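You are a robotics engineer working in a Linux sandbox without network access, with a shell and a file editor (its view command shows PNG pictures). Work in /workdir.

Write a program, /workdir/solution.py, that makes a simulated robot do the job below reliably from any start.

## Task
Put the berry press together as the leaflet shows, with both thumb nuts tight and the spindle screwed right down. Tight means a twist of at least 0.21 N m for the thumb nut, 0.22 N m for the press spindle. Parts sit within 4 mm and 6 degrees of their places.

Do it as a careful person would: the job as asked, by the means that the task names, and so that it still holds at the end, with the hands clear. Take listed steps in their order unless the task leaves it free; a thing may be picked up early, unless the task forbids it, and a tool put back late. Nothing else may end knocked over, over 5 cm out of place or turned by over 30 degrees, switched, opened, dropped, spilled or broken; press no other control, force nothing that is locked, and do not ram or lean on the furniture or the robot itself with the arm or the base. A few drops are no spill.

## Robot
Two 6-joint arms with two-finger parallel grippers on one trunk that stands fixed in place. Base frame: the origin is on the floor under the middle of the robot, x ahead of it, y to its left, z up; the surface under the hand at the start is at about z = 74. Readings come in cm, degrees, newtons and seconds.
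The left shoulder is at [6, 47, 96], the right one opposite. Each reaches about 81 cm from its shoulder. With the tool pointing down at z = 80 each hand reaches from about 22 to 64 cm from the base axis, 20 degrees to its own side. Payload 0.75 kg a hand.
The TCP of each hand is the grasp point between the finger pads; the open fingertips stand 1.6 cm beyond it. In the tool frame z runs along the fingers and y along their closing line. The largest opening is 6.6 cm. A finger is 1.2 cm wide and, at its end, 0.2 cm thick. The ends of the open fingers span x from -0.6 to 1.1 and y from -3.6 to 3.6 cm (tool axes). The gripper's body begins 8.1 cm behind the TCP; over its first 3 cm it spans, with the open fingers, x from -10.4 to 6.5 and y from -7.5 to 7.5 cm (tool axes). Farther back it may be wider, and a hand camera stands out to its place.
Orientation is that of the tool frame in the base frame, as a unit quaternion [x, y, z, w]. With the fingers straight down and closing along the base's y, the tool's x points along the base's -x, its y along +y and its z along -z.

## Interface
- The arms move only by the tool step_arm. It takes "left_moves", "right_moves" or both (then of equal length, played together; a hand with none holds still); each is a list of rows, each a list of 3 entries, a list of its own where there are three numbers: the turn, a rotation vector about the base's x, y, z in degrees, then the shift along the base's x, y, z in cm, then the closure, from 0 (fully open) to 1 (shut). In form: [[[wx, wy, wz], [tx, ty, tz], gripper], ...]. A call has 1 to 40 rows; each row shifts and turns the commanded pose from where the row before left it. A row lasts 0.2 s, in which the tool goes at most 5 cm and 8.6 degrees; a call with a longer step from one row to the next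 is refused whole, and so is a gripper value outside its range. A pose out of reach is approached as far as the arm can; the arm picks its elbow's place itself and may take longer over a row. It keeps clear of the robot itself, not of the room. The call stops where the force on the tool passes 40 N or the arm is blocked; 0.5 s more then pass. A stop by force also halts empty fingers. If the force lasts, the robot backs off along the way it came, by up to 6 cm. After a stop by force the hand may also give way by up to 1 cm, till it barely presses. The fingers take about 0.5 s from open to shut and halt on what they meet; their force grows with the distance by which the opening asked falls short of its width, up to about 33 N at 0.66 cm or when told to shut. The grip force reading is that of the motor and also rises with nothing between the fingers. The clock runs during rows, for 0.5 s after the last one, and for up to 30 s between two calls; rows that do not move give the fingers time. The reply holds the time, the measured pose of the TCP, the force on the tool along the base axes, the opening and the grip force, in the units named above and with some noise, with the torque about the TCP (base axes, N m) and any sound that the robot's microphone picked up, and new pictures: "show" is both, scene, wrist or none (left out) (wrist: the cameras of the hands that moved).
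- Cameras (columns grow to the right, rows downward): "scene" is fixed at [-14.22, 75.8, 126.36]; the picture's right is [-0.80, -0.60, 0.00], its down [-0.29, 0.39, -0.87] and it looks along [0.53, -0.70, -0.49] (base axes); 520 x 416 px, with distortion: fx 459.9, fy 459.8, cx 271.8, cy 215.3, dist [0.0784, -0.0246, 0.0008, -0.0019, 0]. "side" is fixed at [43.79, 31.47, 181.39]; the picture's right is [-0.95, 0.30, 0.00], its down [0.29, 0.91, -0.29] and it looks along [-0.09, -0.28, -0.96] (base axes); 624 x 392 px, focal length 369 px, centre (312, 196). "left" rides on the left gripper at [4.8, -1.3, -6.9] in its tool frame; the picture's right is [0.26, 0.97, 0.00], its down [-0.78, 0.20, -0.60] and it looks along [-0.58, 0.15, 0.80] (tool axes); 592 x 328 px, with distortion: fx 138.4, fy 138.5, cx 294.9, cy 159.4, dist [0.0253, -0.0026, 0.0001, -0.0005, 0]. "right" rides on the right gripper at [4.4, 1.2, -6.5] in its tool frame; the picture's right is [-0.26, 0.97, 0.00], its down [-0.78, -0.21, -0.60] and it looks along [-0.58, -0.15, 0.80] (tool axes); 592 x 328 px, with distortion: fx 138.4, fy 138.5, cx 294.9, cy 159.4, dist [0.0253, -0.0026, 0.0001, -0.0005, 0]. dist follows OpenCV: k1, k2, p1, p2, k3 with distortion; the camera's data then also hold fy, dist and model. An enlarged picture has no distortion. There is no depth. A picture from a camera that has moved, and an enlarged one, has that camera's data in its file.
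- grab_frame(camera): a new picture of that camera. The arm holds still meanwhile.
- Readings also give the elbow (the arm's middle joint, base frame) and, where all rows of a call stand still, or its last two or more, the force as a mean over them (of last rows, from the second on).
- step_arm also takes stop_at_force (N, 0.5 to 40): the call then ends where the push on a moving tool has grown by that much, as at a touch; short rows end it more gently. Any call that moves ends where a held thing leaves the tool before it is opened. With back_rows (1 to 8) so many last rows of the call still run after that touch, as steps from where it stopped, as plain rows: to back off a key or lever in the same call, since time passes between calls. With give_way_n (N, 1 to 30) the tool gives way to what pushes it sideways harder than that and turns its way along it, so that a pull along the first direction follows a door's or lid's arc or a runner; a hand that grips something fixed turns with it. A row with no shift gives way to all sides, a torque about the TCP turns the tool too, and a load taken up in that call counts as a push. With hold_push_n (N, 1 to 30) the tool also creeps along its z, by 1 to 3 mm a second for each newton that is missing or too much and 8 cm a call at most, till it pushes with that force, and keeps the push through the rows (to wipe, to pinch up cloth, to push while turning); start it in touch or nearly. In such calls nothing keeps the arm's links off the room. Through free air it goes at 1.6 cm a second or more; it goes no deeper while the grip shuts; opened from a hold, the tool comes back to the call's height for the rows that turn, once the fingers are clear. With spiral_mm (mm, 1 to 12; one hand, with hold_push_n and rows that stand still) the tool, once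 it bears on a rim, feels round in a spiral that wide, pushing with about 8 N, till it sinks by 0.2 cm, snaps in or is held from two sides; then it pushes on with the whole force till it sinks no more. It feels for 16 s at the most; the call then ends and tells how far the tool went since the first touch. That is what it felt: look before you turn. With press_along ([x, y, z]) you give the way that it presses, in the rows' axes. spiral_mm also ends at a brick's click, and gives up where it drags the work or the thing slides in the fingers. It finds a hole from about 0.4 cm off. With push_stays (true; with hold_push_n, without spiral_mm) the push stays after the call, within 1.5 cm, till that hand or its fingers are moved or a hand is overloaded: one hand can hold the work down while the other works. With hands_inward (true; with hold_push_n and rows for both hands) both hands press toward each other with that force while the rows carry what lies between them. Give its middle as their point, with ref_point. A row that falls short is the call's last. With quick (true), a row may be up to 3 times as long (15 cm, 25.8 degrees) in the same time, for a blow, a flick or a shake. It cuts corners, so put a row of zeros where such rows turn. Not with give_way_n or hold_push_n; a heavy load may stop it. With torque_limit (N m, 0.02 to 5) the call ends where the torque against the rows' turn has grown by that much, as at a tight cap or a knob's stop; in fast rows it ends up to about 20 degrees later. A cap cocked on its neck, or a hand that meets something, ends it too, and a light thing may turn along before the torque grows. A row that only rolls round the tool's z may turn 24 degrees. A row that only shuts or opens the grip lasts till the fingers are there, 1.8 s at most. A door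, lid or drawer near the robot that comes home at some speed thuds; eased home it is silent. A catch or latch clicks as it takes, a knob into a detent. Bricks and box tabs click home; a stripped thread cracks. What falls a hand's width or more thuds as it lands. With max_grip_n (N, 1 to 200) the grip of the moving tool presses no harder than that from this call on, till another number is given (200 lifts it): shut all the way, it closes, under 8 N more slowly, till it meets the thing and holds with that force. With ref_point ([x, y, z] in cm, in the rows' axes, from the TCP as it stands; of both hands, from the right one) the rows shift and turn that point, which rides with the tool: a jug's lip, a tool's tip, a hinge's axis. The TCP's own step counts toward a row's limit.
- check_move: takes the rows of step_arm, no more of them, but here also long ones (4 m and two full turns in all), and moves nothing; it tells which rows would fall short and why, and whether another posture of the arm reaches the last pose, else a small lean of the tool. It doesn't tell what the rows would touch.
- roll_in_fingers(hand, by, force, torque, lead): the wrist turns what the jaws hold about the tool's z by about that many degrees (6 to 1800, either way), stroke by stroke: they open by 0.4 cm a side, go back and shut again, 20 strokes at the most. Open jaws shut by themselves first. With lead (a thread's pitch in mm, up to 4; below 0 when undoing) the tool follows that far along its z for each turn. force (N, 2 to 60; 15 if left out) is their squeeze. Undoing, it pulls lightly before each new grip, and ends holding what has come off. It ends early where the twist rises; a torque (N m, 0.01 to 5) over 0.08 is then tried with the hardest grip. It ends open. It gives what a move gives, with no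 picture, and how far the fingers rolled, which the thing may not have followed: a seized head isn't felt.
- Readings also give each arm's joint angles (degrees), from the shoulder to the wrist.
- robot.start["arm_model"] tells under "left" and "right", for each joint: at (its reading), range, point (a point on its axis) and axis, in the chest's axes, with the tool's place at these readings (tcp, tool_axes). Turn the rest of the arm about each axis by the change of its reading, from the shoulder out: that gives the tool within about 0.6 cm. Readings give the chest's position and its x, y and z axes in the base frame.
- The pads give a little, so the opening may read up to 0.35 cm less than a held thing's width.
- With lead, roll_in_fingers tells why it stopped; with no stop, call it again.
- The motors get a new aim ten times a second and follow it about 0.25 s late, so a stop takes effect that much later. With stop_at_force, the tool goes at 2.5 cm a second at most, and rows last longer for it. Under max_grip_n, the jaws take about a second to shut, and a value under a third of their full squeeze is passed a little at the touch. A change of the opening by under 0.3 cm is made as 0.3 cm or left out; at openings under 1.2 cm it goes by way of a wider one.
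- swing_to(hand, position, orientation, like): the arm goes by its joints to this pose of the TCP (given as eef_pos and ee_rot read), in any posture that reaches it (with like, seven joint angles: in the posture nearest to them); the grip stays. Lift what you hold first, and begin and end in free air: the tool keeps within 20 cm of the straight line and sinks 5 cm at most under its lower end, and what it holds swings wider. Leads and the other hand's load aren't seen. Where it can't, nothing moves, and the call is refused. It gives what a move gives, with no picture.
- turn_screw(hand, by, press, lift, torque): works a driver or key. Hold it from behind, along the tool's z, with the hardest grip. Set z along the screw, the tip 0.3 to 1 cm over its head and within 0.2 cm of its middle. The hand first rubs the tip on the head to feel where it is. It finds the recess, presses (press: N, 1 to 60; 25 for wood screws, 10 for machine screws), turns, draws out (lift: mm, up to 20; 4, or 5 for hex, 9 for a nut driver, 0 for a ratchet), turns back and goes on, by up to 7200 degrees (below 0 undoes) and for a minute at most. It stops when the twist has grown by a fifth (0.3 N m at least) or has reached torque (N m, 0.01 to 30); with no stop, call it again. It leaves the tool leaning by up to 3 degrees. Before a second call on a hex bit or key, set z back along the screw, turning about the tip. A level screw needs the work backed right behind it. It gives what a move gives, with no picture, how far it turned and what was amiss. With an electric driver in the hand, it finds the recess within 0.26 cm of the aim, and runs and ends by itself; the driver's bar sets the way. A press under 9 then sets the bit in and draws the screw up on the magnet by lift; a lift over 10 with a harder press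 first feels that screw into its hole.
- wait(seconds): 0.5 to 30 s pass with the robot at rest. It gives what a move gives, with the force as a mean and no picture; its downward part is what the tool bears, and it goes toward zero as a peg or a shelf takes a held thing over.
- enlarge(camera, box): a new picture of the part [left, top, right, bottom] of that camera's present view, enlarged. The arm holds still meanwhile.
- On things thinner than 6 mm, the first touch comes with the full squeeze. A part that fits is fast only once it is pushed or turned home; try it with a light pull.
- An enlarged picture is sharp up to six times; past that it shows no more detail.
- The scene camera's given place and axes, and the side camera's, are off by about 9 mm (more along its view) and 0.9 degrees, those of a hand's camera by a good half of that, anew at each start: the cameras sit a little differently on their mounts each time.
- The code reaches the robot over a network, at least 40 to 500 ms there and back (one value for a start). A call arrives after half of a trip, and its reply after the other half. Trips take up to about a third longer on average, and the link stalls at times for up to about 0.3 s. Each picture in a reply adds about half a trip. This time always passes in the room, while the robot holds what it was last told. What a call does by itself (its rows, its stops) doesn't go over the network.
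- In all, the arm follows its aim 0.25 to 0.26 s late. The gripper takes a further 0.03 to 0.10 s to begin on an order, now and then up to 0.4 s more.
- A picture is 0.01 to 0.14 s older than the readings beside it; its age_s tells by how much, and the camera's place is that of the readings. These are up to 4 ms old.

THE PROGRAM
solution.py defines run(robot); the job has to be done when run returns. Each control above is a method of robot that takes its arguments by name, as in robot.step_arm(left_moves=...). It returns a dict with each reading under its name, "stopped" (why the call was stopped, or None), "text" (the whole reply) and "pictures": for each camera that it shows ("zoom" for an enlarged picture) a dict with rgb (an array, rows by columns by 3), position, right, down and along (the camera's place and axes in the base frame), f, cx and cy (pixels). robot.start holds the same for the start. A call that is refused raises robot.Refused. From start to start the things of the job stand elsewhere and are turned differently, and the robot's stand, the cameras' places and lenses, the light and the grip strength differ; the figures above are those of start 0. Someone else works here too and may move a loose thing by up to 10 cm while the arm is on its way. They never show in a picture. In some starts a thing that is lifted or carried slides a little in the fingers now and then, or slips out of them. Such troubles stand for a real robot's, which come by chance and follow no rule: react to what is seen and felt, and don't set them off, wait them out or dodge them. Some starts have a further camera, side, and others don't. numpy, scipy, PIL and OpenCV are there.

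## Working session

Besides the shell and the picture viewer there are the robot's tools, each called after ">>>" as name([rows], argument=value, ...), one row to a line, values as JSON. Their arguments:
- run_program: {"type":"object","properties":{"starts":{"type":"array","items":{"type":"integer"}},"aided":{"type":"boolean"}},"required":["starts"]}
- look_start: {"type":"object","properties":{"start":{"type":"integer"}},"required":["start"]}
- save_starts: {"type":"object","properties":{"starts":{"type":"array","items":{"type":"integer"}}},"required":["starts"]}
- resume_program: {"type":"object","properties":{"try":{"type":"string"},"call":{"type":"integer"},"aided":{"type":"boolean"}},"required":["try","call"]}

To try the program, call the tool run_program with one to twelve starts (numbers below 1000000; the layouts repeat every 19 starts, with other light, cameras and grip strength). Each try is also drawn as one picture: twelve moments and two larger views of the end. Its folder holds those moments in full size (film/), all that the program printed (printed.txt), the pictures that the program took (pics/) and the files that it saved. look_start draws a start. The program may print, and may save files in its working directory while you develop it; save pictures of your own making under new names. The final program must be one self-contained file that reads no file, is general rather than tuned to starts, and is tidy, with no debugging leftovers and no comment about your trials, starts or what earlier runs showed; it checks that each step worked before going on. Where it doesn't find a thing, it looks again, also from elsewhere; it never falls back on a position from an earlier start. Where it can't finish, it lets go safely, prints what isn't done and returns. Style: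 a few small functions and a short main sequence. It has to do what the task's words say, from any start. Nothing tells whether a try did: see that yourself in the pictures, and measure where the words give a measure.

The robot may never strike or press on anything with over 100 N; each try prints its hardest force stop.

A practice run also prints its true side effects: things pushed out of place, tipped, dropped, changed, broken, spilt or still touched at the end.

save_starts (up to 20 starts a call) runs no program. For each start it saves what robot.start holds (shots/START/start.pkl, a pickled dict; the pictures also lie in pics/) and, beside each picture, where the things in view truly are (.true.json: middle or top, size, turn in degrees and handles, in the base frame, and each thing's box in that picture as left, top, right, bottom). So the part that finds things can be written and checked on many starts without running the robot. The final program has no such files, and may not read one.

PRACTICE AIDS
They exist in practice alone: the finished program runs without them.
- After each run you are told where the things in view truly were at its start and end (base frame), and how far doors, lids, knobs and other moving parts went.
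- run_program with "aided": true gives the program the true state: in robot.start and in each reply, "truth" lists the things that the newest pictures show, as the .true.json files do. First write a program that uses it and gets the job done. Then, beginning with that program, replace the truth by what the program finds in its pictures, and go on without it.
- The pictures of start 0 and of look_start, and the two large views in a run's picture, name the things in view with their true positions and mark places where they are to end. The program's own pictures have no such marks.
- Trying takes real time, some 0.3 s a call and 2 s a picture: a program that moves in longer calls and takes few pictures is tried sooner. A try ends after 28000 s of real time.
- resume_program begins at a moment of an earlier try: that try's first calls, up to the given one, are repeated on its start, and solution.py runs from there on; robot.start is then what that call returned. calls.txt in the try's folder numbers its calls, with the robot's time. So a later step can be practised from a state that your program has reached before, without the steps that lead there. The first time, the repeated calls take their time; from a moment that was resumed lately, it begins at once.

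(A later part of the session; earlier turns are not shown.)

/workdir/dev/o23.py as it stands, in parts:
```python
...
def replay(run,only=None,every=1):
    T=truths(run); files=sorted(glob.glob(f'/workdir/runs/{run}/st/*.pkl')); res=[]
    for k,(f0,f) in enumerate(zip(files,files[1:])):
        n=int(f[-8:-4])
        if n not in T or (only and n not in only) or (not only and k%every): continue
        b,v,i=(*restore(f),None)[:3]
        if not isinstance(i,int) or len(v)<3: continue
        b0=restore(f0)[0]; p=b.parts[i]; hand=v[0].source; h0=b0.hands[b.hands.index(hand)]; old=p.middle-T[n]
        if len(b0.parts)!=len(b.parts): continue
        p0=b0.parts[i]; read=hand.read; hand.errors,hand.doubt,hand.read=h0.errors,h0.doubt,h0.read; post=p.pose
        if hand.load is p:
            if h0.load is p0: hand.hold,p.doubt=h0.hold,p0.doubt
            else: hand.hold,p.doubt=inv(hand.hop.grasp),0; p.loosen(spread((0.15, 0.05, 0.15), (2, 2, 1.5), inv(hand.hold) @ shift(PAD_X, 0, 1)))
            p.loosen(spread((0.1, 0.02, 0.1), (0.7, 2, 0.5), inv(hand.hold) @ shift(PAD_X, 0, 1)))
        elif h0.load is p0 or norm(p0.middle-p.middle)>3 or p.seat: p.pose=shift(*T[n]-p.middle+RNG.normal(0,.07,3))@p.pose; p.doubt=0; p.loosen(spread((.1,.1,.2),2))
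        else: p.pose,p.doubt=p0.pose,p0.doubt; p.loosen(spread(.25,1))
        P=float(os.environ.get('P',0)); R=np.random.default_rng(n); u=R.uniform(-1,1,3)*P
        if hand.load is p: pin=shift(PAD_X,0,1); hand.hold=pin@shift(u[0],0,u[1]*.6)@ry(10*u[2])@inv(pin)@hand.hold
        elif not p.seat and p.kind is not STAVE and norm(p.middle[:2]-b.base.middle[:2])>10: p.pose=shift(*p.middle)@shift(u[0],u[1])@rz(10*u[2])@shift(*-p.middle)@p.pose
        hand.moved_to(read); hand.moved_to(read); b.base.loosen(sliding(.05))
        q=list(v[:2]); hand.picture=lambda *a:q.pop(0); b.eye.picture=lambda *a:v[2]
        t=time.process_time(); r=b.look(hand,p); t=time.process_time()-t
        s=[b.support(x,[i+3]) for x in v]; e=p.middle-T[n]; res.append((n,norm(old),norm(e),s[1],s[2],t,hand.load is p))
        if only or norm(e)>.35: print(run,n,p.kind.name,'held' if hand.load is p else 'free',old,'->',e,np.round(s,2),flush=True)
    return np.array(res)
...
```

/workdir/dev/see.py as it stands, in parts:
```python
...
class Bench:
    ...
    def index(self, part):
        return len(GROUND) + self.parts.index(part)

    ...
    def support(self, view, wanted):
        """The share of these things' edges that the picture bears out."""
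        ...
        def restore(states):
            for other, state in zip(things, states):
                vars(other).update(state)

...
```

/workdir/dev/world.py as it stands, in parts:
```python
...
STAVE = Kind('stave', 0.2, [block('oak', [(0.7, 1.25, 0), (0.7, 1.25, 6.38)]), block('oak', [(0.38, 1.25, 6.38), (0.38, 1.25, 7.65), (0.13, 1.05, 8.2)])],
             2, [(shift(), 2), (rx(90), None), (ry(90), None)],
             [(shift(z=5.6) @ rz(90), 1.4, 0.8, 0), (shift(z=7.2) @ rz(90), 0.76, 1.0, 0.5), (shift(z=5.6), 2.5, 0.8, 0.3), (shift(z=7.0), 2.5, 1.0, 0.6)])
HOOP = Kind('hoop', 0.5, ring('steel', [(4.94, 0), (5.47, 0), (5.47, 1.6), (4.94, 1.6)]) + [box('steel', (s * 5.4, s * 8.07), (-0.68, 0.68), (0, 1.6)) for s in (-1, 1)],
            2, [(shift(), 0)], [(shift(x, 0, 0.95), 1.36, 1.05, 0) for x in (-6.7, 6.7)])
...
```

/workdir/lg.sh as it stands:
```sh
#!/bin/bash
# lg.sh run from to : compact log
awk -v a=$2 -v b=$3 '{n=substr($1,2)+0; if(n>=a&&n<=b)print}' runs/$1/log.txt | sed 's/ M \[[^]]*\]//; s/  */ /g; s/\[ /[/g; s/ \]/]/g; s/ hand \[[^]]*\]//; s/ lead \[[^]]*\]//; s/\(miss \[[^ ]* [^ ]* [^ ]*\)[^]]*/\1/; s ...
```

```bash
cd /workdir; ./lg.sh 037_start55 518 690 | grep -v send | cut -c1-190
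```

```text
[518] look l b.66 q.80 stave [.04 -.02 .02 -.22 .03 .07] at [-18.56 4.92 6.11] lean .3 true-est [-.04 -.02 -.01] tilt 0 yaw -178.0 base [-14.09 5.04 1.61]
[518] DONE fill stave mishaps 0 cpu 133 rss 498
[518] CHECKPOINT
[518] PLAN hoop [-4.59 -20.52 .86] right 1.36 tilt 23>23 to [-14.11 5.05 8.38] [67. 64. 37. -17. 74. -112.]
[519] f 19 miss [-.1 .08 .46] F [7.8 -.4 5.1]
[520] f 28 miss [-.11 -.02 -.39] F [-.6 -1. 2.9]
[524] look r b.53 q.72 hoop [-.03 -.11 -.01 .21 .12 .11] at [-4.62 -20.63 .85] lean .1 true-est [.02 .13 -.05] tilt 0 yaw -90.0 base [-14.08 5.03 1.63]
[525] f 1 miss [.04 .06 .06] F [-5.8 -4.5 3.]
[526] f 4 miss [.01 -.04 .05] F [.7 .7 3.8]
[528] f 3 miss [.05 -.02 -.23] F [2.1 1.2 -9.8] foot [-4.57 -20.64 1.82]
[529] f 18 miss [-.47 . -.83] F [-6.2 -15.1 -2.4] foot [-14.6 5.09 13.24]
[532] look r b.57 q.87 hoop [-.22 -.03 .15 .07 .22 -.12] at [-14.8 5.07 14.19] lean 1.1 true-est [. .03 -.09] tilt 1 yaw -88.0 base [-14.09 5.02 1.54]
[533] f 2 miss [.05 -.1 -.26] F [1. 2.5 1.1] foot [-14.05 4.93 11.02]
[536] look r b.57 q.83 hoop [-.11 .01 -.07 -.07 .14 -.02] at [-14.16 4.95 11.75] lean .6 true-est [.06 .05 -.05] tilt 1 yaw -88.0 base [-14.08 5.03 1.55]
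[537] f 1 miss [.12 .04 .17] F [5.2 13.3 -1.8] foot [-13.97 5.05 10.83]
[538] f 1 miss [.1 -. .] F [4.9 12. -1.6] foot [-13.99 5.01 10.67]
[539] f 1 miss [.1 -.01 -.02] F [4.5 10.9 -1.4] foot [-13.99 5. 10.63]
[540] f 1 miss [.07 -.02 -.03] F [1.1 2.5 -2.6] foot [-14.02 5.03 10.6]
[541] f 3 miss [-.02 -.36 -.94] F [-4.8 -12.9 -2.] foot [-14.14 4.69 8.79]
[542] f 2 miss [-.07 -.04 .31] F [-.6 -.6 7.2] foot [-14.16 5.03 8.45]
[543] f 2 miss [-.05 .01 .62] F [-6.1 -11.9 6.7] foot [-14.13 5.08 8.5]
[546] look r b.55 q.87 hoop [-.12 .01 -.02 .18 -.06 -.03] at [-14.26 5.08 9.28] lean 1.0 true-est [.06 .02 .02] tilt 1 yaw -88.0 base [-14.09 5.04 1.6]
[548] f 4 miss [.12 . .05] F [.3 1.3 -5.3]
[551] look r b.56 q.88 hoop [-.1 .02 .05 .14 .02 .24] at [-14.21 5.07 9.23] lean .1 true-est [.01 .03 -.03] tilt 0 yaw -88.0 base [-14.09 5.03 1.51]
[551] DONE fill hoop mishaps 0 cpu 142 rss 498
[551] CHECKPOINT
[551] PLAN ram [-13.25 -41.28 4.43] right 2.4 tilt 7>30 to [-14.09 5.04 2.] [54. 58. 50. 9. 45. -13.]
[553] f 44 miss [.08 -.16 .33] F [1.2 .6 3.7]
[557] pin base q.00 [. . . . . .]
[557] look r b.93 q.87 ram [.06 -.22 -.3 -3.39 .08 .02] at [-13.19 -41.24 4.23] lean 20.0 true-est [-.01 .04 -.03] tilt 20 yaw -26.0 base [-14.09 5.03 1.51]
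[558] f 1 miss [.19 -.1 .16] F [.6 -.1 2.8]
[559] f 6 miss [.21 .04 .1] F [1.9 .7 3.8]
[560] f 1 miss [.07 .02 .] F [7.6 1.8 -2.6]
[562] f 3 miss [.17 -.02 .16] F [.1 -.4 -6.9] foot [-12.85 -39.64 1.93]
[563] f 31 miss [-.28 .07 -.86] F [2. 2.9 3.3] foot [-14.44 5.02 13.34]
[566] look r b.58 q.78 ram [. -.31 .15 -.7 -.16 -.33] at [-14.42 4.82 18.24] lean 1.4 true-est [.02 .08 -.04] tilt 1 yaw 124.0 base [-14.07 5.05 1.6]
[567] f 2 miss [.25 .04 .69] F [9.8 14. 1.6] foot [-13.77 5.14 11.99]
[568] f 1 miss [.12 -.01 -.08] F [11.3 14.8 1.] foot [-13.91 5.07 11.22]
[571] look r b.57 q.70 ram [-.08 .08 .02 -.03 .16 .02] at [-14.01 5.15 15.99] lean .2 true-est [.01 .05 .01] tilt 0 yaw 124.0 base [-14.06 5.06 1.61]
[572] f 2 miss [.04 .04 .24] F [5.4 7.4 2.5] foot [-14.01 5.17 10.89]
[573] f 1 miss [-.06 .11 .24] F [-.7 -1.2 2.] foot [-14.11 5.26 10.89]
[574] f 1 miss [.08 .12 .22] F [-10. -14.2 -3.3] foot [-13.95 5.21 10.87]
[575] f 1 miss [-.01 -.02 .1] F [12.3 16.5 .5] foot [-14.03 5.08 10.75]
[576] f 3 miss [-. .03 .14] F [1.2 2. 3.6] foot [-14.03 5.14 9.94]
[577] f 5 miss [-.05 .01 .06] F [.4 -.1 2.7] foot [-14.1 5.1 8.]
[578] f 5 miss [.04 .06 .05] F [1.6 2. 3.2] foot [-14.05 5.13 6.05]
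[579] f 5 miss [.01 .02 .12] F [2. 1.9 3.4] foot [-14.06 5.06 4.17]
[580] f 5 miss [.17 -.03 .18] F [2.8 2.2 3.1] foot [-13.88 5.08 2.35]
[581] f 2 miss [.14 .02 .41] F [-.4 -1.1 5.1] foot [-13.87 5.15 2.11]
[582] f 2 miss [.16 .09 .6] F [-2.5 -5.2 4.8] foot [-13.84 5.24 2.11]
[585] look r b.64 q.63 ram [-.37 -.23 .03 -2.79 2.27 -.02] at [-14.07 5.2 6.89] lean 2.9 true-est [.07 -. .01] tilt 2 yaw 125.0 base [-14.06 5.05 1.54]
[587] f 4 miss [.06 .07 .39] F [1.1 1.4 -5.7]
[590] look r b.58 q.84 ram [-.12 .01 .01 -.19 .26 -.] at [-14.18 5.09 6.76] lean .3 true-est [-.02 .01 -.06] tilt 0 yaw 124.0 base [-14.07 5.04 1.54]
[590] DONE fill ram mishaps 0 cpu 152 rss 498
[590] CHECKPOINT
[590] PLAN post [7.53 28.06 5.5] left 2.4 tilt 23>23 to [-13.84 -3.55 2.01] [-53. 54. 56. -3. 49. 5.]
[591] f 21 miss [-.05 .14 .58] F [7.6 -.1 3.1]
[592] f 15 miss [-.09 .08 -.45] F [-11.1 3.5 .8]
[596] look l b.81 q.97 post [-.01 .01 -. -. -.05 -.] at [7.51 28.07 5.5] lean .1 true-est [-.11 -.07 .] tilt 0 yaw -90.0 base [-14.06 5.04 1.62]
[597] f 1 miss [.09 -.13 .11] F [1.8 -.3 2.5]
[598] f 8 miss [-.08 -.12 -.04] F [-.7 .2 3.4]
[600] f 3 miss [.27 -.08 .19] F [.6 -.4 -6.4] foot [7.81 27.82 2.19]
[601] f 18 miss [.07 .03 -.16] F [-11.6 15.5 -7.] foot [-13.76 -3.47 20.26]
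[604] look l b.71 q.88 post [.08 -.05 .08 .63 -.16 -.11] at [-13.71 -3.6 25.83] lean .9 true-est [.01 . -.03] tilt 1 yaw -128.0 base [-14.05 5.05 1.7]
[605] f 2 miss [-.19 -.09 .18] F [12.2 -17.1 3.5] foot [-13.96 -3.67 17.69]
[608] look l b.72 q.78 post [.07 .01 . . -.03 .13] at [-13.92 -3.63 23.19] lean .5 true-est [.02 -.07 -.09] tilt 1 yaw -128.0 base [-14.05 5.06 1.69]
[609] f 2 miss [.13 .02 -.05] F [1.2 -2.2 4.4] foot [-13.66 -3.54 16.82]
[610] f 1 miss [.08 .08 .] F [-3.1 3.9 -4.9] foot [-13.75 -3.46 16.87]
[611] f 3 miss [.09 .03 .46] F [13.2 -16.8 4.3] foot [-13.68 -3.54 16.47]
[612] f 5 miss [.32 -.24 1.96] F [3.2 -3.2 15.4] foot [-13.26 -4.07 16.43]
[615] look l b.77 q.78 post [-.31 .5 .02 3.88 3.13 .11] at [-13.43 -3.72 21.95] lean 2.1 true-est [-.07 -.08 -.05] tilt 2 yaw -126.0 base [-14.03 5.09 1.71]
[616] f 2 miss [-.02 -.02 -.11] F [-8.8 10.7 -5.6] foot [-13.6 -3.62 17.3]
[617] f 1 miss [-.08 .03 .16] F [11.7 -15.3 2.6] foot [-13.86 -3.46 17.67]
[620] look l b.81 q.79 post [.03 -.01 .01 -.02 -.05 .05] at [-13.85 -3.46 23.18] lean .1 true-est [-.05 -.14 -.08] tilt 0 yaw -126.0 base [-14.03 5.1 1.7]
[621] f 2 miss [-.02 -.1 -.01] F [1.2 -2.4 3.9] foot [-13.79 -3.62 16.85]
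[622] f 1 miss [-.05 -.12 .1] F [-2.3 3.2 -3.] foot [-13.83 -3.64 16.96]
[623] f 1 miss [-.04 -.13 .1] F [9. -12.4 3.] foot [-13.82 -3.67 16.96]
[624] f 1 miss [.05 -.06 .1] F [1.2 -2. -.5] foot [-13.72 -3.6 16.96]
[625] f 3 miss [.14 -.12 .46] F [4.6 -6.1 9.8] foot [-13.59 -3.72 16.48]
[626] f 5 miss [.26 -.31 1.99] F [5.6 -7.6 17.8] foot [-13.35 -4.11 16.47]
[629] look l b.81 q.78 post [-.23 .46 -.02 3.8 2.49 .03] at [-13.48 -3.81 21.95] lean 1.8 true-est [-.02 -.09 -.05] tilt 2 yaw -126.0 base [-14.03 5.08 1.71]
[629] MISHAP the post has slid in the fingers
[630] f 4 miss [-.01 .01 .3] F [.6 -1.2 -5.9] foot [-13.61 -3.64 18.71]
[631] f 14 miss [-.16 . .] F [1. -2.8 3.5] foot [-16.14 -10. 4.01]
[634] look l b.63 q.88 post [.14 .07 -.17 .18 -.3 .14] at [-16.05 -9.95 9.33] lean .5 true-est [-.05 -.05 -.03] tilt 1 yaw -97.0 base [-14.07 5.04 1.63]
[635] f 2 miss [-.06 -.13 .13] F [1.2 -3. 3.] foot [-16.02 -10.09 1.23]
[638] look l b.56 q.84 post [.18 .15 -.36 -.04 -.34 -.04] at [-15.89 -9.96 6.37] lean .7 true-est [-.01 -.04 -.07] tilt 0 yaw -97.0 base [-14.08 5.05 1.64]
[639] f 1 miss [.14 -.09 .13] F [-2.4 3.9 2.4] foot [-15.85 -10.14 .59]
[640] f 3 miss [.06 -.1 .45] F [-.8 .5 6.4] foot [-15.93 -10.19 .06]
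[641] f 2 miss [.13 -.15 .61] F [-7.7 15.6 3.] foot [-15.84 -10.23 .07]
[644] look l b.52 q.83 post [-.04 .01 -.04 .12 .32 .] at [-15.87 -10.17 5.53] lean .4 true-est [-.03 -.03 -.03] tilt 0 yaw -98.0 base [-14.09 5.01 1.5]
[646] f 8 miss [.15 -.19 .58] F [.8 -1.7 -5.8]
[649] look l b.64 q.93 post [.14 -.2 .02 -.06 -.08 -.] at [-15.87 -10.2 5.53] lean .1 true-est [-.03 -. -.03] tilt 0 yaw -98.0 base [-14.08 5.02 1.43]
[649] PLAN post [-15.87 -10.2 5.53] right 2.4 tilt 23>22 to [-13.87 -3.58 2.01] [49. 49. 66. 10. 45. -19.]
[650] f 23 miss [-.06 .14 .69] F [7.9 -.6 4.2]
[651] f 17 miss [-.14 -.21 -.34] F [-6. -7.4 .8]
[654] look r b.57 q.90 post [-.01 -.02 .01 -. .06 .] at [-15.87 -10.22 5.54] lean .1 true-est [-.03 .02 -.04] tilt 0 yaw -98.0 base [-14.08 5.02 1.58]
[655] f 1 miss [.01 -.02 -.02] F [1.8 1.5 3.4]
[656] f 8 miss [.06 .1 .15] F [.8 1.1 3.7]
[658] f 3 miss [.17 .17 .22] F [.4 .1 -6.4] foot [-15.64 -10.05 2.26]
[659] f 16 miss [.17 .09 -.25] F [-10.6 -11.2 -5.9] foot [-13.73 -3.47 20.16]
[662] look r b.57 q.79 post [.09 -.12 .06 -.62 -.96 -.2] at [-13.71 -3.53 25.73] lean .9 true-est [.01 .03 -.03] tilt 1 yaw -51.0 base [-14.06 5.02 1.59]
[663] f 2 miss [-.11 -.19 .07] F [12.1 13.7 3.] foot [-13.94 -3.79 17.59]
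[664] f 1 miss [.01 .04 .19] F [-3.5 -3.6 .4] foot [-13.79 -3.48 17.7]
[667] look r b.60 q.74 post [-.07 .14 -.01 .17 .31 .03] at [-13.86 -3.38 23.19] lean .4 true-est [.06 -.02 -.09] tilt 1 yaw -51.0 base [-14.06 5.03 1.64]
[668] f 2 miss [.07 .01 .3] F [4. 4.4 3.4] foot [-13.75 -3.5 17.16]
[669] f 1 miss [.03 .03 .04] F [-.2 -.6 2.3] foot [-13.77 -3.52 16.9]
[670] f 3 miss [.04 -.03 .03] F [-.2 -.6 .2] foot [-13.74 -3.59 16.04]
[671] f 5 miss [.15 .02 .28] F [4. 4.6 7.2] foot [-13.6 -3.46 14.32]
[672] f 5 miss [.17 -.01 .08] F [-.3 -1. 2.1] foot [-13.64 -3.54 12.4]
[673] f 5 miss [.14 -.04 .35] F [1.4 .7 5.5] foot [-13.64 -3.56 10.74]
[674] f 5 miss [.1 -.07 .19] F [2. 1.9 4.1] foot [-13.68 -3.57 8.93]
[675] f 5 miss [.06 -.12 .22] F [. -.4 3.7] foot [-13.71 -3.64 7.15]
[676] f 5 miss [.05 -.1 .17] F [1.4 1. 3.5] foot [-13.75 -3.66 5.33]
[677] f 5 miss [.02 -.18 -.01] F [2.5 2.1 3.2] foot [-13.76 -3.72 3.32]
[678] f 4 miss [.08 -.09 .29] F [-.8 -1.9 7.] foot [-13.69 -3.64 2.]
[679] f 2 miss [.1 -.07 .59] F [-8.8 -11.3 10.3] foot [-13.67 -3.62 1.99]
[682] look r b.53 q.85 post [-.17 .12 .05 .23 .39 .13] at [-13.84 -3.53 7.55] lean .3 true-est [.04 .03 -.05] tilt 0 yaw -51.0 base [-14.08 5.02 1.65]
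[684] f 8 miss [-.01 .08 .18] F [.4 .9 -6.1]
[687] look r b.54 q.86 post [. .07 .03 .05 -.02 .] at [-13.85 -3.5 7.54] lean .1 true-est [.05 -. -.04] tilt 0 yaw -51.0 base [-14.07 5.03 1.59]
[687] DONE fill post mishaps 1 cpu 175 rss 498
[687] CHECKPOINT
[687] PLAN post [7.55 20.12 5.5] left 2.4 tilt 23>23 to [-14.31 13.63 1.98] [-36. 33. 93. -22. 39. 51.]
[688] f 20 miss [. -.12 .42] F [7.8 . 3.3]
[689] f 16 miss [.1 .04 -.7] F [-14.8 6.1 -.4]
```

View /workdir/runs/037_start55/film.png

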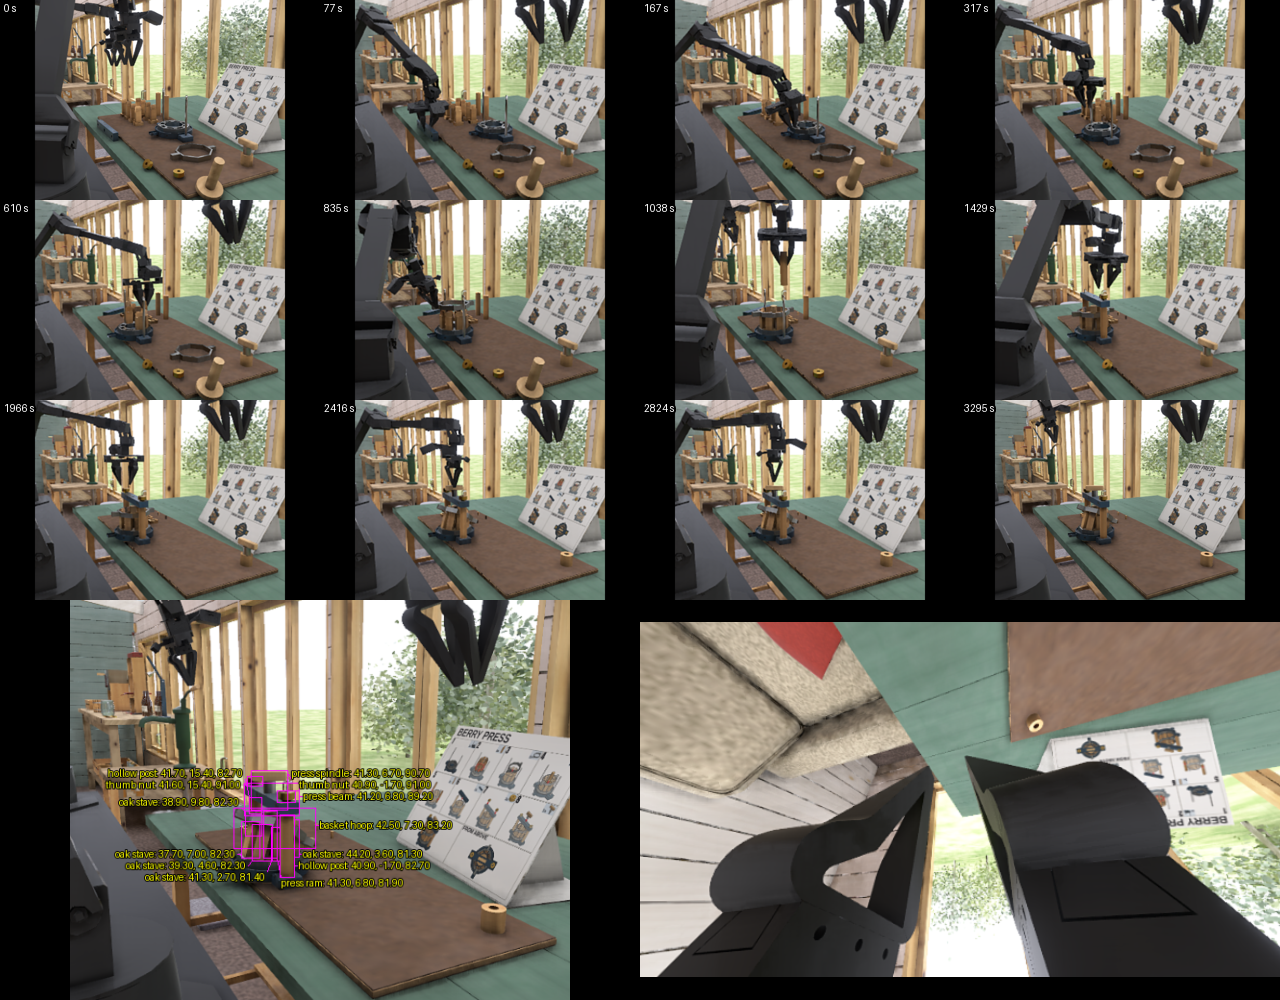

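```bash
cd /workdir; ./lg.sh 037_start55 687 830 | grep -v send | cut -c1-170 | grep -v "^\[[0-9]*\] f [1-5] "; cat m.sh
```

```text
[687] look r b.54 q.86 post [. .07 .03 .05 -.02 .] at [-13.85 -3.5 7.54] lean .1 true-est [.05 -. -.04] tilt 0 yaw -51.0 base [-14.07 5.03 1.59]
[687] DONE fill post mishaps 1 cpu 175 rss 498
[687] CHECKPOINT
[687] PLAN post [7.55 20.12 5.5] left 2.4 tilt 23>23 to [-14.31 13.63 1.98] [-36. 33. 93. -22. 39. 51.]
[688] f 20 miss [. -.12 .42] F [7.8 . 3.3]
[689] f 16 miss [.1 .04 -.7] F [-14.8 6.1 -.4]
[692] look l b.62 q.96 post [.02 . -. -.01 -.18 -.] at [7.55 20.12 5.5] lean .2 true-est [-.15 -.12 .] tilt 0 yaw -90.0 base [-14.07 5.02 1.59]
[694] f 9 miss [-.04 -.09 .05] F [2.7 -1.1 3.4]
[697] f 13 miss [.06 .05 .4] F [9.4 -7.1 1.3] foot [-14.22 13.65 20.78]
[700] look l b.68 q.74 post [-.17 -.01 .21 .6 .01 .16] at [-14.42 13.6 26.49] lean .5 true-est [.22 -.2 -.09] tilt 0 yaw -139.0 base [-14.06 5.04 1.65]
[705] look l b.69 q.80 post [.25 -.19 -.02 -.48 -.27 .04] at [-14.05 13.45 23.12] lean .9 true-est [.05 -.05 -.02] tilt 1 yaw -139.0 base [-14.04 5.04 1.69]
[710] f 20 miss [.02 -.1 .16] F [-3.8 3.4 2.4] foot [-14.25 13.5 13.45]
[720] look l b.64 q.85 post [-.02 .19 .01 .31 .32 .02] at [-14.23 13.64 7.5] lean .2 true-est [-.07 -.04 -.] tilt 0 yaw -141.0 base [-14.06 5.04 1.61]
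[722] f 8 miss [.01 -.15 .17] F [.3 -.2 -6.2]
[725] look l b.66 q.85 post [.08 -.01 .03 .02 .02 -.] at [-14.23 13.63 7.51] lean .1 true-est [.03 -.03 -.01] tilt 0 yaw -141.0 base [-14.06 5.03 1.62]
[725] DONE fill post mishaps 0 cpu 184 rss 498
[725] CHECKPOINT
[725] PLAN beam [-5.64 47.09 -.25] left 3.2 tilt 0>0 to [-14.08 5.05 13.] [-49. 52. 47. . 83. 38.]
[726] f 25 miss [-.19 .12 -.09] F [2.6 -.4 3.6]
[730] look l b.53 q.79 beam [.01 .04 . .02 -.08 -.06] at [-5.63 47.14 -.24] lean .3 true-est [-.07 -.14 .04] tilt 180 yaw -150.0 base [-14.06 5.03 1.65]
[736] f 21 miss [-.18 .01 -.49] F [-12.8 14.9 -8.3] foot [-14.29 5.07 19.91]
[739] look l b.68 q.91 beam [.07 .08 -.04 -.04 .24 -.13] at [-14.21 5.15 20.88] lean .8 true-est [.01 .05 -.08] tilt 180 yaw 92.0 base [-14.05 5.04 1.64]
[743] look l b.67 q.91 beam [.04 -.09 .02 -.16 .13 -.02] at [-13.94 5.04 18.66] lean .1 true-est [.04 .06 -.06] tilt 179 yaw 91.0 base [-14.05 5.04 1.63]
[758] look l b.66 q.85 beam [.08 -.03 -.06 .32 .06 -.01] at [-14.01 4.97 14.03] lean .4 true-est [.01 .03 -.03] tilt 179 yaw 92.0 base [-14.04 5.05 1.66]
[763] look l b.69 q.83 beam [.05 -.11 .02 .01 .48 -.07] at [-14. 4.97 14.01] lean .4 true-est [. .03 -.01] tilt 180 yaw 92.0 base [-14.03 5.05 1.65]
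[763] DONE fill beam mishaps 0 cpu 192 rss 498
[763] CHECKPOINT
[763] PLAN nut [-16.13 -30.78 .84] right 2.84 tilt 15>15 to [-13.82 -3.52 15.81] [51. 49. 49. 3. 70. 1.]
[764] f 17 miss [-.19 -.22 1.05] F [7.8 -.1 5.1]
[765] f 15 miss [-.05 -.21 -.32] F [.6 .3 3.5]
[767] pin right q.16 [. . . . . .]
[769] pin base q.00 [. . . . . .]
[769] look r b.16 q.75 nut [-.11 -.1 .05 .21 -.12 .] at [-16.24 -30.89 .89] lean .4 true-est [.04 .19 -.09] tilt 0 yaw -99.0 base [-14.03 5.05 1.65]
[776] f 17 miss [-.18 .04 -.55] F [-9.1 -11.5 -4.2] foot [-14. -3.5 19.87]
[779] look r b.51 q.90 nut [.02 .07 .12 .21 -.17 .11] at [-13.98 -3.42 20.79] lean .4 true-est [-.02 -.08 -.09] tilt 1 yaw -8.0 base [-14.03 5.06 1.64]
[783] look r b.54 q.92 nut [-.08 .08 -.01 .15 .22 .06] at [-13.98 -3.39 18.36] lean .2 true-est [-.02 -.01 -.06] tilt 1 yaw -8.0 base [-14.03 5.05 1.62]
[792] look r b.56 q.85 nut [-.02 .1 -.01 .13 . .03] at [-13.82 -3.51 16.57] lean .4 true-est [.02 -.09 -.07] tilt 0 yaw -10.0 base [-14.03 5.05 1.64]
[797] look r b.54 q.82 nut [-.01 . -.04 .3 -.23 -.] at [-13.82 -3.52 16.57] lean .4 true-est [.02 -.08 -.07] tilt 0 yaw -10.0 base [-14.02 5.05 1.65]
[797] DONE fill nut mishaps 0 cpu 200 rss 498
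[797] CHECKPOINT
[797] STROKE nut [-13.81 -3.52 15.77] 120 right tilt 22
[798] f 13 miss [.16 -.13 -.09] F [-3.4 -3.2 .3]
[801] look r b.56 q.85 nut [-. .02 . .17 .23 -.04] at [-13.82 -3.5 16.57] lean .4 true-est [.02 -.1 -.07] tilt 0 yaw -10.0 base [-14.02 5.05 1.61]
[805] f 17 miss [.2 -.27 .04] F [-9.4 -17.4 .2] foot [-13.54 -3.78 15.76]
[807] TURNED None
[807] STROKE nut [-13.54 -3.78 15.76] 135 right tilt 22
[808] f 26 miss [.03 -.06 .43] F [-7.1 -6.8 -.6]
[811] look r b.55 q.82 nut [-.29 .24 -.03 1.71 .07 .] at [-13.83 -3.54 16.53] lean .3 true-est [.03 -.06 -.03] tilt 0 yaw -130.0 base [-14.02 5.03 1.61]
[815] f 19 miss [.28 -.26 .05] F [-10. -16.9 .1] foot [-13.49 -3.8 15.73]
[817] TURNED None
[817] STROKE nut [-13.49 -3.8 15.73] 105 right tilt 15
[818] f 21 miss [.05 -.35 -.14] F [-1.4 -1. 2.1]
[821] look r b.51 q.78 nut [-.3 .32 -.05 1.69 -.25 .03] at [-13.79 -3.49 16.48] lean .3 true-est [-.01 -.11 -.08] tilt 0 yaw 96.0 base [-14. 5.09 1.63]
[825] f 15 miss [.24 -.15 .03] F [-11.6 -17.6 -.] foot [-13.55 -3.67 15.66]
[827] TURNED None
[827] STROKE nut [-13.55 -3.67 15.66] 105 right tilt 15
[828] f 18 miss [-.06 -.02 .18] F [6.1 6.6 -1.4]
#!/bin/bash
# m.sh run pattern cols [scale] : montage of overlays
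python - "$@" <<'P'
import sys,glob,cv2; sys.path.insert(0,'/workdir/dev'); from ld import mont
fs=[]
for p in sys.argv[2].split(','): fs+=sorted(glob.glob(f'/workdir/runs/{sys.argv[1]}/ov/{p.zfill(4) if p.isdigit() else p}.jpg'))
print([f.split('/')[-1][:-4] for f in fs]); mont([cv2.imread(f) for f in fs],int(sys.argv[3]),rgb=False,s=float(sys.argv[4]) if len(sys.argv)>4 else 1)
P
```

```bash
cd /workdir/dev; cat > o25.py <<'E'
import sys,glob; from lab import *
run=sys.argv[1]; lo,hi=int(sys.argv[2]),int(sys.argv[3]); out=[]
for f in sorted(glob.glob(f'/workdir/runs/{run}/st/*.pkl')):
    n=int(f[-8:-4])
    if lo<=n<=hi:
        b,v,*_=restore(f); h=[p for p in b.parts if p.kind is HOOP][0]; st=[b.index(p) for p in b.parts if p.kind is STAVE]
        out.append(f"{n}:{b.support(v[0],[b.index(h)]):.2f}/{b.support(v[0],st):.2f}")
print(' '.join(out))
E
python o25.py 037_start55 545 1300
```

```text
546:0.85/0.42 551:0.86/0.41 557:0.00/0.00 566:0.86/0.27 571:0.87/0.34 585:0.92/0.44 590:0.86/0.40 596:0.00/0.00 604:0.86/0.47 608:0.87/0.43 615:0.86/0.60 620:0.85/0.42 629:0.87/0.00 634:0.80/0.62 638:0.62/0.55 644:0.63/0.43 649:0.83/0.57 654:0.79/0.49 662:0.77/0.21 667:0.80/0.24 682:0.17/0.25 687:0.83/0.37 692:0.00/0.00 700:0.80/0.40 705:0.82/0.41 720:0.71/0.36 725:0.83/0.45 730:0.00/0.00 739:0.87/0.36 743:0.84/0.39 758:0.87/0.47 763:0.89/0.41 769:0.00/0.00 779:0.78/0.29 783:0.83/0.29 792:0.84/0.32 797:0.82/0.32 801:0.74/0.34 811:0.74/0.25 821:0.67/0.15 831:0.67/0.20 842:0.66/0.20 852:0.62/0.26 862:0.65/0.26 872:0.58/0.24 882:0.61/0.25 892:0.74/0.35 902:0.74/0.31 913:0.73/0.25 923:0.70/0.30 933:0.73/0.25 943:0.73/0.28 953:0.72/0.22 963:0.73/0.27 974:0.74/0.25 984:0.77/0.29 995:0.73/0.29 1006:0.00/0.00 1015:0.38/0.00 1019:0.00/0.00 1026:0.00/0.00 1031:0.00/0.00 1037:0.41/0.00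 1042:0.00/0.00 1048:0.82/0.44 1059:0.83/0.54 1070:0.80/0.51 1081:0.84/0.54 1092:0.84/0.51 1103:0.82/0.53 1114:0.81/0.48 1126:0.83/0.55 1138:0.81/0.58 1150:0.81/0.52 1163:0.00/0.00 1171:0.83/0.33 1176:0.84/0.24 1183:0.84/0.27 1188:0.86/0.29 1196:0.81/0.26 1201:0.81/0.25 1207:0.88/0.42 1218:0.84/0.31 1228:0.85/0.34 1238:0.86/0.33 1248:0.87/0.32 1258:0.82/0.36 1268:0.86/0.32 1278:0.86/0.34 1288:0.84/0.34 1298:0.84/0.29
```

```bash
cd /workdir/dev; python o25.py 037_start55 1300 1700; cd ..; grep -E "STROKE|TURNED|look|STOPPED" runs/037_start55/log.txt | awk '{n=substr($1,2)+0; if(n>=1200)print}' | sed 's/  */ /g; s/\[ /[/g; s/ \]/]/g; s/ hand \[[^]]*\]//; s/ [0-9]*s\]/]/; s/\([^0-9]\)0\./\1./g; s/spindle \[[^]]*\] at/at/' | grep look | awk 'NR%2==1' | cut -c1-150
```

```text
1308:0.19/0.23 1318:0.19/0.12 1328:0.17/0.16 1339:0.17/0.15 1349:0.19/0.15 1359:0.16/0.14 1369:0.18/0.22 1379:0.20/0.14 1389:0.19/0.17 1399:0.18/0.16 1409:0.18/0.17 1419:0.20/0.15 1429:0.20/0.16 1439:0.20/0.13 1449:0.20/0.15 1459:0.19/0.14 1470:0.18/0.12 1480:0.21/0.13 1490:0.18/0.15 1501:0.22/0.18 1511:0.19/0.12 1521:0.20/0.15 1531:0.22/0.22 1541:0.21/0.20 1551:0.22/0.22 1561:0.24/0.25 1571:0.22/0.21 1581:0.23/0.22 1592:0.23/0.24 1602:0.23/0.24 1613:0.22/0.24 1623:0.24/0.23 1633:0.26/0.26 1643:0.24/0.24 1653:0.24/0.24
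[1201] look r b.52 q.82 at [-14.19 4.75 15.52] lean .4 true-est [-.01 .05 -.02] tilt 0 yaw -122.0 base [-14.22 4.78 -1.89]
[1218] look l b.64 q.70 at [-14.31 4.65 15.51] lean .3 true-est [.01 .05 -.01] tilt 0 yaw -31.0 base [-14.23 4.77 -1.9]
[1238] look l b.65 q.70 at [-14.22 4.74 15.51] lean .2 true-est [.02 .06 -.01] tilt 0 yaw -31.0 base [-14.23 4.76 -1.85]
[1258] look l b.66 q.70 at [-14.29 4.68 15.52] lean .3 true-est [-.01 .02 -.02] tilt 0 yaw -32.0 base [-14.24 4.73 -1.83]
[1278] look l b.64 q.69 at [-14.28 4.7 15.5] lean .2 true-est [-.02 -. -.] tilt 0 yaw -31.0 base [-14.23 4.75 -1.83]
[1298] look l b.64 q.68 at [-14.18 4.66 15.51] lean .2 true-est [-.02 .04 -.01] tilt 0 yaw -30.0 base [-14.23 4.76 -1.83]
[1318] look l b.54 q.69 at [-13.75 4.74 15.52] lean .6 true-est [.05 -.04 -.02] tilt 0 yaw -14.0 base [-13.78 4.83 -2.4]
[1339] look l b.55 q.65 at [-13.85 4.75 15.49] lean .3 true-est [.05 .05 .01] tilt 0 yaw -29.0 base [-13.78 4.83 -2.38]
[1359] look l b.54 q.66 at [-13.79 4.77 15.5] lean .2 true-est [-.01 .03 .] tilt 0 yaw -29.0 base [-13.78 4.83 -2.37]
[1379] look l b.55 q.67 at [-13.87 4.82 15.49] lean .2 true-est [.07 .08 .01] tilt 0 yaw -28.0 base [-13.79 4.83 -2.39]
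[1399] look l b.56 q.68 at [-13.74 4.76 15.5] lean .2 true-est [.04 .04 .] tilt 0 yaw -28.0 base [-13.79 4.83 -2.4]
[1419] look l b.56 q.68 at [-13.86 4.8 15.5] lean .5 true-est [.06 -. .] tilt 0 yaw -28.0 base [-13.78 4.83 -2.43]
[1439] look l b.54 q.69 at [-13.85 4.8 15.48] lean .4 true-est [.05 . .02] tilt 0 yaw -28.0 base [-13.79 4.82 -2.42]
[1459] look l b.55 q.68 at [-13.87 4.77 15.5] lean .4 true-est [.07 .03 .] tilt 0 yaw -28.0 base [-13.78 4.82 -2.44]
[1480] look l b.57 q.65 at [-13.82 4.7 15.5] lean .2 true-est [.02 -. -.] tilt 0 yaw -28.0 base [-13.78 4.82 -2.44]
[1501] look l b.57 q.67 at [-13.85 4.71 15.51] lean .3 true-est [.05 .09 -.01] tilt 0 yaw -28.0 base [-13.79 4.81 -2.47]
[1521] look l b.57 q.67 at [-13.81 4.75 15.51] lean .3 true-est [.01 .05 -.01] tilt 0 yaw -27.0 base [-13.78 4.81 -2.49]
[1541] look l b.55 q.67 at [-13.79 4.76 15.51] lean .4 true-est [-.01 .04 -.01] tilt 0 yaw -27.0 base [-13.79 4.81 -2.52]
[1561] look l b.57 q.67 at [-13.78 4.77 15.51] lean .4 true-est [-.02 .03 -.01] tilt 0 yaw -27.0 base [-13.79 4.8 -2.58]
[1581] look l b.57 q.68 at [-13.81 4.73 15.51] lean .3 true-est [.01 -.03 -.01] tilt 0 yaw -27.0 base [-13.78 4.82 -2.62]
[1602] look l b.56 q.73 at [-13.8 4.79 15.5] lean .2 true-est [. .01 -.] tilt 0 yaw -26.0 base [-13.79 4.8 -2.64]
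[1623] look l b.55 q.69 at [-13.79 4.8 15.51] lean .3 true-est [-.01 . -.01] tilt 0 yaw -26.0 base [-13.79 4.8 -2.69]
[1643] look l b.57 q.67 at [-13.72 4.74 15.47] lean .8 true-est [.02 .06 .03] tilt 0 yaw -26.0 base [-13.78 4.8 -2.77]
```

```bash
cd /workdir; ./lg.sh 037_start55 1201 1345 | grep -v send | cut -c1-150 | grep -v "look"; grep -E "^\[13(0[0-9]|1[0-9]) .*(follow|open)" runs/037_start55/log.txt | cut -c1-220; ./m.sh 037_start55 '1298,1308' 1
```

```text
[1201] pin spindle q.72 [.04 -.12 -1.57 -.33 .15 .08]
[1201] DONE fill spindle mishaps 0 cpu 266 rss 498
[1201] CHECKPOINT
[1201] STROKE spindle [-14.2 4.73 12.02] 270 left tilt 0
[1203] f 20 miss [-.04 .08 .49] F [7.7 .3 3.3]
[1204] f 17 miss [-.01 .19 -.36] F [-11.5 13.3 -4.8]
[1208] f 1 miss [. .01 -.22] F [2.6 -2.7 -3.6]
[1209] f 4 miss [-.04 -.04 .14] F [11.5 -13. 2.6]
[1212] f 55 miss [-.02 -.16 .15] F [5.9 -7.7 -2.3] foot [-14.15 4.62 12.02]
[1214] f 4 miss [.03 .17 -.24] F [-3.1 3.3 -5.]
[1214] TURNED None
[1214] STROKE spindle [-14.15 4.62 12.02] 180 left tilt 0
[1215] f 30 miss [-.21 .2 -.26] F [1.9 -2.1 4.3]
[1219] f 1 miss [-.01 -.2 .13] F [-10.4 11.9 -3.8]
[1220] f 4 miss [-.02 . .19] F [13.7 -15.7 1.8]
[1222] f 37 miss [.12 .09 .11] F [12.6 -14.2 5.5] foot [-14.26 4.8 12.02]
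[1224] f 4 miss [.13 .04 -.] F [-12.6 14.3 -5.3]
[1224] TURNED None
[1224] STROKE spindle [-14.26 4.8 12.02] 180 left tilt 0
[1225] f 27 miss [-.04 .06 .42] F [4.4 -5. .]
[1229] f 1 miss [-.16 -.05 -.08] F [14.9 -16.7 3.6]
[1230] f 4 miss [-.06 .03 -.06] F [10.6 -12.3 2.5]
[1232] f 37 miss [-.02 -.04 .07] F [11.7 -13.5 .4] foot [-14.31 4.77 11.98]
[1234] f 4 miss [.14 .01 .03] F [-12.3 13.9 -5.]
[1234] TURNED None
[1234] STROKE spindle [-14.31 4.77 11.98] 180 left tilt 0
[1235] f 27 miss [.08 -.01 -.22] F [2.4 -2.9 2.7]
[1239] f 1 miss [.01 -.2 .25] F [14.6 -17.2 3.8]
[1240] f 4 miss [-.06 .07 .11] F [13.5 -15.7 2.1]
[1242] f 37 miss [-. -.02 .08] F [11.5 -13. 1.] foot [-14.28 4.78 12.]
[1244] f 4 miss [.16 -.03 -.01] F [-11.9 14.5 -5.4]
[1244] TURNED None
[1244] STROKE spindle [-14.28 4.78 12.] 180 left tilt 0
[1245] f 27 miss [-.18 .04 -.6] F [2.9 -3.5 2.1]
[1249] f 1 miss [.1 .17 .24] F [11.7 -13.8 2.3]
[1250] f 4 miss [.13 .07 -.24] F [1.4 -1.3 3.7]
[1252] f 37 miss [-.01 -.14 .16] F [7.5 -8.9 -2.1] foot [-14.35 4.67 12.07]
[1254] f 4 miss [.08 -.12 .1] F [-12.2 14.2 -5.3]
[1254] TURNED None
[1254] STROKE spindle [-14.35 4.67 12.07] 180 left tilt 0
[1255] f 27 miss [.11 -.08 -.35] F [-.9 1. .5]
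[1259] f 1 miss [-. -.01 .33] F [14.9 -16.7 3.7]
[1260] f 5 miss [-. .08 .22] F [10.4 -11.5 2.5]
[1262] f 37 miss [-.1 -.02 .11] F [9.4 -10.9 -.7] foot [-14.41 4.76 12.04]
[1264] f 4 miss [.06 -.03 -.05] F [-12.2 14.3 -5.2]
[1264] TURNED None
[1264] STROKE spindle [-14.41 4.76 12.04] 180 left tilt 0
[1265] f 27 miss [-.07 .21 -.51] F [-3.9 4. -1.1]
[1269] f 1 miss [.04 -.05 .05] F [14.9 -16.9 3.6]
[1270] f 4 miss [.05 .13 -.08] F [13.1 -15.4 1.6]
[1272] f 37 miss [.02 -.08 .04] F [9.8 -11.6 -.8] foot [-14.29 4.77 11.95]
[1274] f 4 miss [.07 .07 -.08] F [-10.6 13.2 -4.8]
[1274] TURNED None
[1274] STROKE spindle [-14.29 4.77 11.95] 180 left tilt 0
[1275] f 27 miss [-.08 -.2 -.17] F [-9.1 10. -3.1]
[1279] f 1 miss [.06 .15 .12] F [14.3 -16.9 4.]
[1280] f 4 miss [.05 .09 .32] F [11.8 -13.2 2.7]
[1282] f 37 miss [.06 -.1 .1] F [6.3 -7.6 -1.8] foot [-14.32 4.66 12.01]
[1284] f 4 miss [.16 -.17 .] F [-9.8 10.9 -3.6]
[1284] TURNED None
[1284] STROKE spindle [-14.32 4.66 12.01] 180 left tilt 0
[1285] f 27 miss [-.13 .03 .55] F [12.4 -15. 4.3]
[1289] f 1 miss [.09 .09 .04] F [13. -15.1 2.4]
[1290] f 4 miss [.05 .18 -.13] F [12.8 -13.7 2.3]
[1292] f 37 miss [.03 -.12 .09] F [10.7 -12.1 .6] foot [-14.2 4.61 12.02]
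[1294] f 4 miss [.14 -.11 -.15] F [-10.2 12.3 -3.9]
[1294] TURNED None
[1294] STROKE spindle [-14.2 4.61 12.02] 180 left tilt 0
[1295] f 27 miss [. -.22 .06] F [-6.8 7.7 -2.8]
[1299] f 1 miss [.14 .02 .07] F [14.6 -16.7 4.1]
[1300] f 4 miss [-.04 .15 .27] F [13.4 -15.3 2.6]
[1302] f 37 miss [-.03 -.05 .08] F [13.8 -15.8 2.2] foot [-14.24 4.72 12.01]
[1304] f 4 miss [.03 .04 -.03] F [-12.2 14.9 -5.4]
[1304] TURNED None
[1304] STROKE spindle [-14.24 4.72 12.01] 180 left tilt 0
[1305] f 27 miss [-.09 -.08 -.47] F [4. -4.7 3.5]
[1309] f 2 miss [.1 .19 .24] F [15.1 -17.7 4.]
[1310] f 4 miss [.15 .08 .23] F [4.4 -5.2 4.2]
[1312] f 37 miss [.05 -.02 .23] F [13.5 -15.3 .7] foot [-13.93 4.84 12.11]
[1314] f 4 miss [.03 -.15 .3] F [-12.1 15.1 -6.]
[1314] TURNED None
[1314] STROKE spindle [-13.93 4.84 12.11] 180 left tilt 0
[1315] f 27 miss [-.19 .09 -.06] F [15.5 -17.5 4.2]
[1319] f 4 miss [.06 -.05 .01] F [-7.5 8. -1.7]
[1320] f 4 miss [.15 -.02 .15] F [12.3 -14. .8]
[1322] f 37 miss [-.17 -.01 .16] F [-1.1 .2 -5.6] foot [-13.99 4.83 12.09]
[1324] f 4 miss [.03 -.09 -.05] F [-12.1 13.6 -5.3]
[1324] TURNED None
[1324] STROKE spindle [-13.99 4.83 12.09] 195 left tilt 0
[1325] f 27 miss [.13 .39 -.51] F [-2.8 3. .]
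[1329] f 1 miss [.18 .1 .24] F [15.4 -16.5 3.7]
[1330] f 4 miss [-.01 -.01 -.05] F [6.8 -7.7 3.]
[1333] f 40 miss [-.01 -.05 .03] F [13.4 -14.7 -.2] foot [-13.89 4.79 11.94]
[1335] f 4 miss [.1 -.06 .14] F [-12.6 14.8 -5.3]
[1335] TURNED None
[1335] STROKE spindle [-13.89 4.79 11.94] 180 left tilt 0
[1336] f 27 miss [-.24 -.09 .01] F [-2.2 2. 1.]
[1340] f 1 miss [.09 .16 .21] F [15.3 -17.3 3.8]
[1341] f 4 miss [-.02 .13 -.3] F [7.4 -7.8 1.7]
[1343] f 37 miss [-.08 -.08 .02] F [9.5 -10.8 -1.] foot [-13.96 4.81 11.93]
[1345] f 4 miss [.1 -.11 .1] F [-12.4 14.3 -5.1]
[1345] TURNED None
[1345] STROKE spindle [-13.96 4.81 11.93] 180 left tilt 0
[1300 2352s]   follow 4 miss [-0.04  0.15  0.27 -0.09 -0.2   0.04] F [ 13.4 -15.3   2.6] M [0.26 0.14 0.02] lead [-1.05  0.39]
[1301 2353s]   open 0.00 -> 1.51 F33.1 [ 0.03 -0.11  0.04 -0.33  0.08  0.  ]
[1302 2362s]   follow 37 miss [-0.03 -0.05  0.08  0.95  0.22 -0.14] F [ 13.8 -15.8   2.2] M [0.14 0.27 0.04] lead [-1.07  0.37] foot [-14.24   4.72  12.01]
[1303 2363s]   open 2.30 -> 2.3 F0.0 [ 0.03  0.01  0.67  0.08 -0.14  0.21]
[1304 2365s]   follow 4 miss [ 0.03  0.04 -0.03  0.59  0.44  0.22] F [-12.2  14.9  -5.4] M [-0.27 -0.09 -0.01] lead [ 0.56 -0.37]
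[1305 2372s]   follow 27 miss [-0.09 -0.08 -0.47  0.45  0.9  -0.38] F [ 4.  -4.7  3.5] M [0.31 0.08 0.01] lead [0.28 0.37]
[1309 2376s]   follow 2 miss [ 0.1   0.19  0.24 -0.12 -0.33  0.52] F [ 15.1 -17.7   4. ] M [ 0.2   0.13 -0.01] lead [-1.24  0.21]
[1310 2378s]   follow 4 miss [ 0.15  0.08  0.23 -0.23 -0.31  0.1 ] F [ 4.4 -5.2  4.2] M [0.25 0.11 0.03] lead [0.44 0.55]
[1311 2380s]   open 0.00 -> 1.51 F33.3 [-0.02 -0.03 -0.01 -0.11  0.02  0.  ]
[1312 2388s]   follow 37 miss [ 0.05 -0.02  0.23  0.71  0.48 -0.04] F [ 13.5 -15.3   0.7] M [0.14 0.2  0.02] lead [-1.37  0.21] foot [-13.93   4.84  12.11]
[1313 2390s]   open 2.30 -> 2.3 F0.2 [-0.01 -0.12  0.88  0.25  0.07 -0.01]
[1314 2392s]   follow 4 miss [ 0.03 -0.15  0.3   0.52  0.23 -0.04] F [-12.1  15.1  -6. ] M [-0.27 -0.1  -0.01] lead [ 0.49 -0.4 ]
[1315 2398s]   follow 27 miss [-0.19  0.09 -0.06 -0.08  0.18 -0.61] F [ 15.5 -17.5   4.2] M [0.28 0.13 0.03] lead [-1.16  0.28]
[1319 2403s]   follow 4 miss [ 0.06 -0.05  0.01  0.17 -0.12  0.37] F [-7.5  8.  -1.7] M [ 0.24  0.14 -0.02] lead [ 0.61 -0.09]
['1298', '1308']
```

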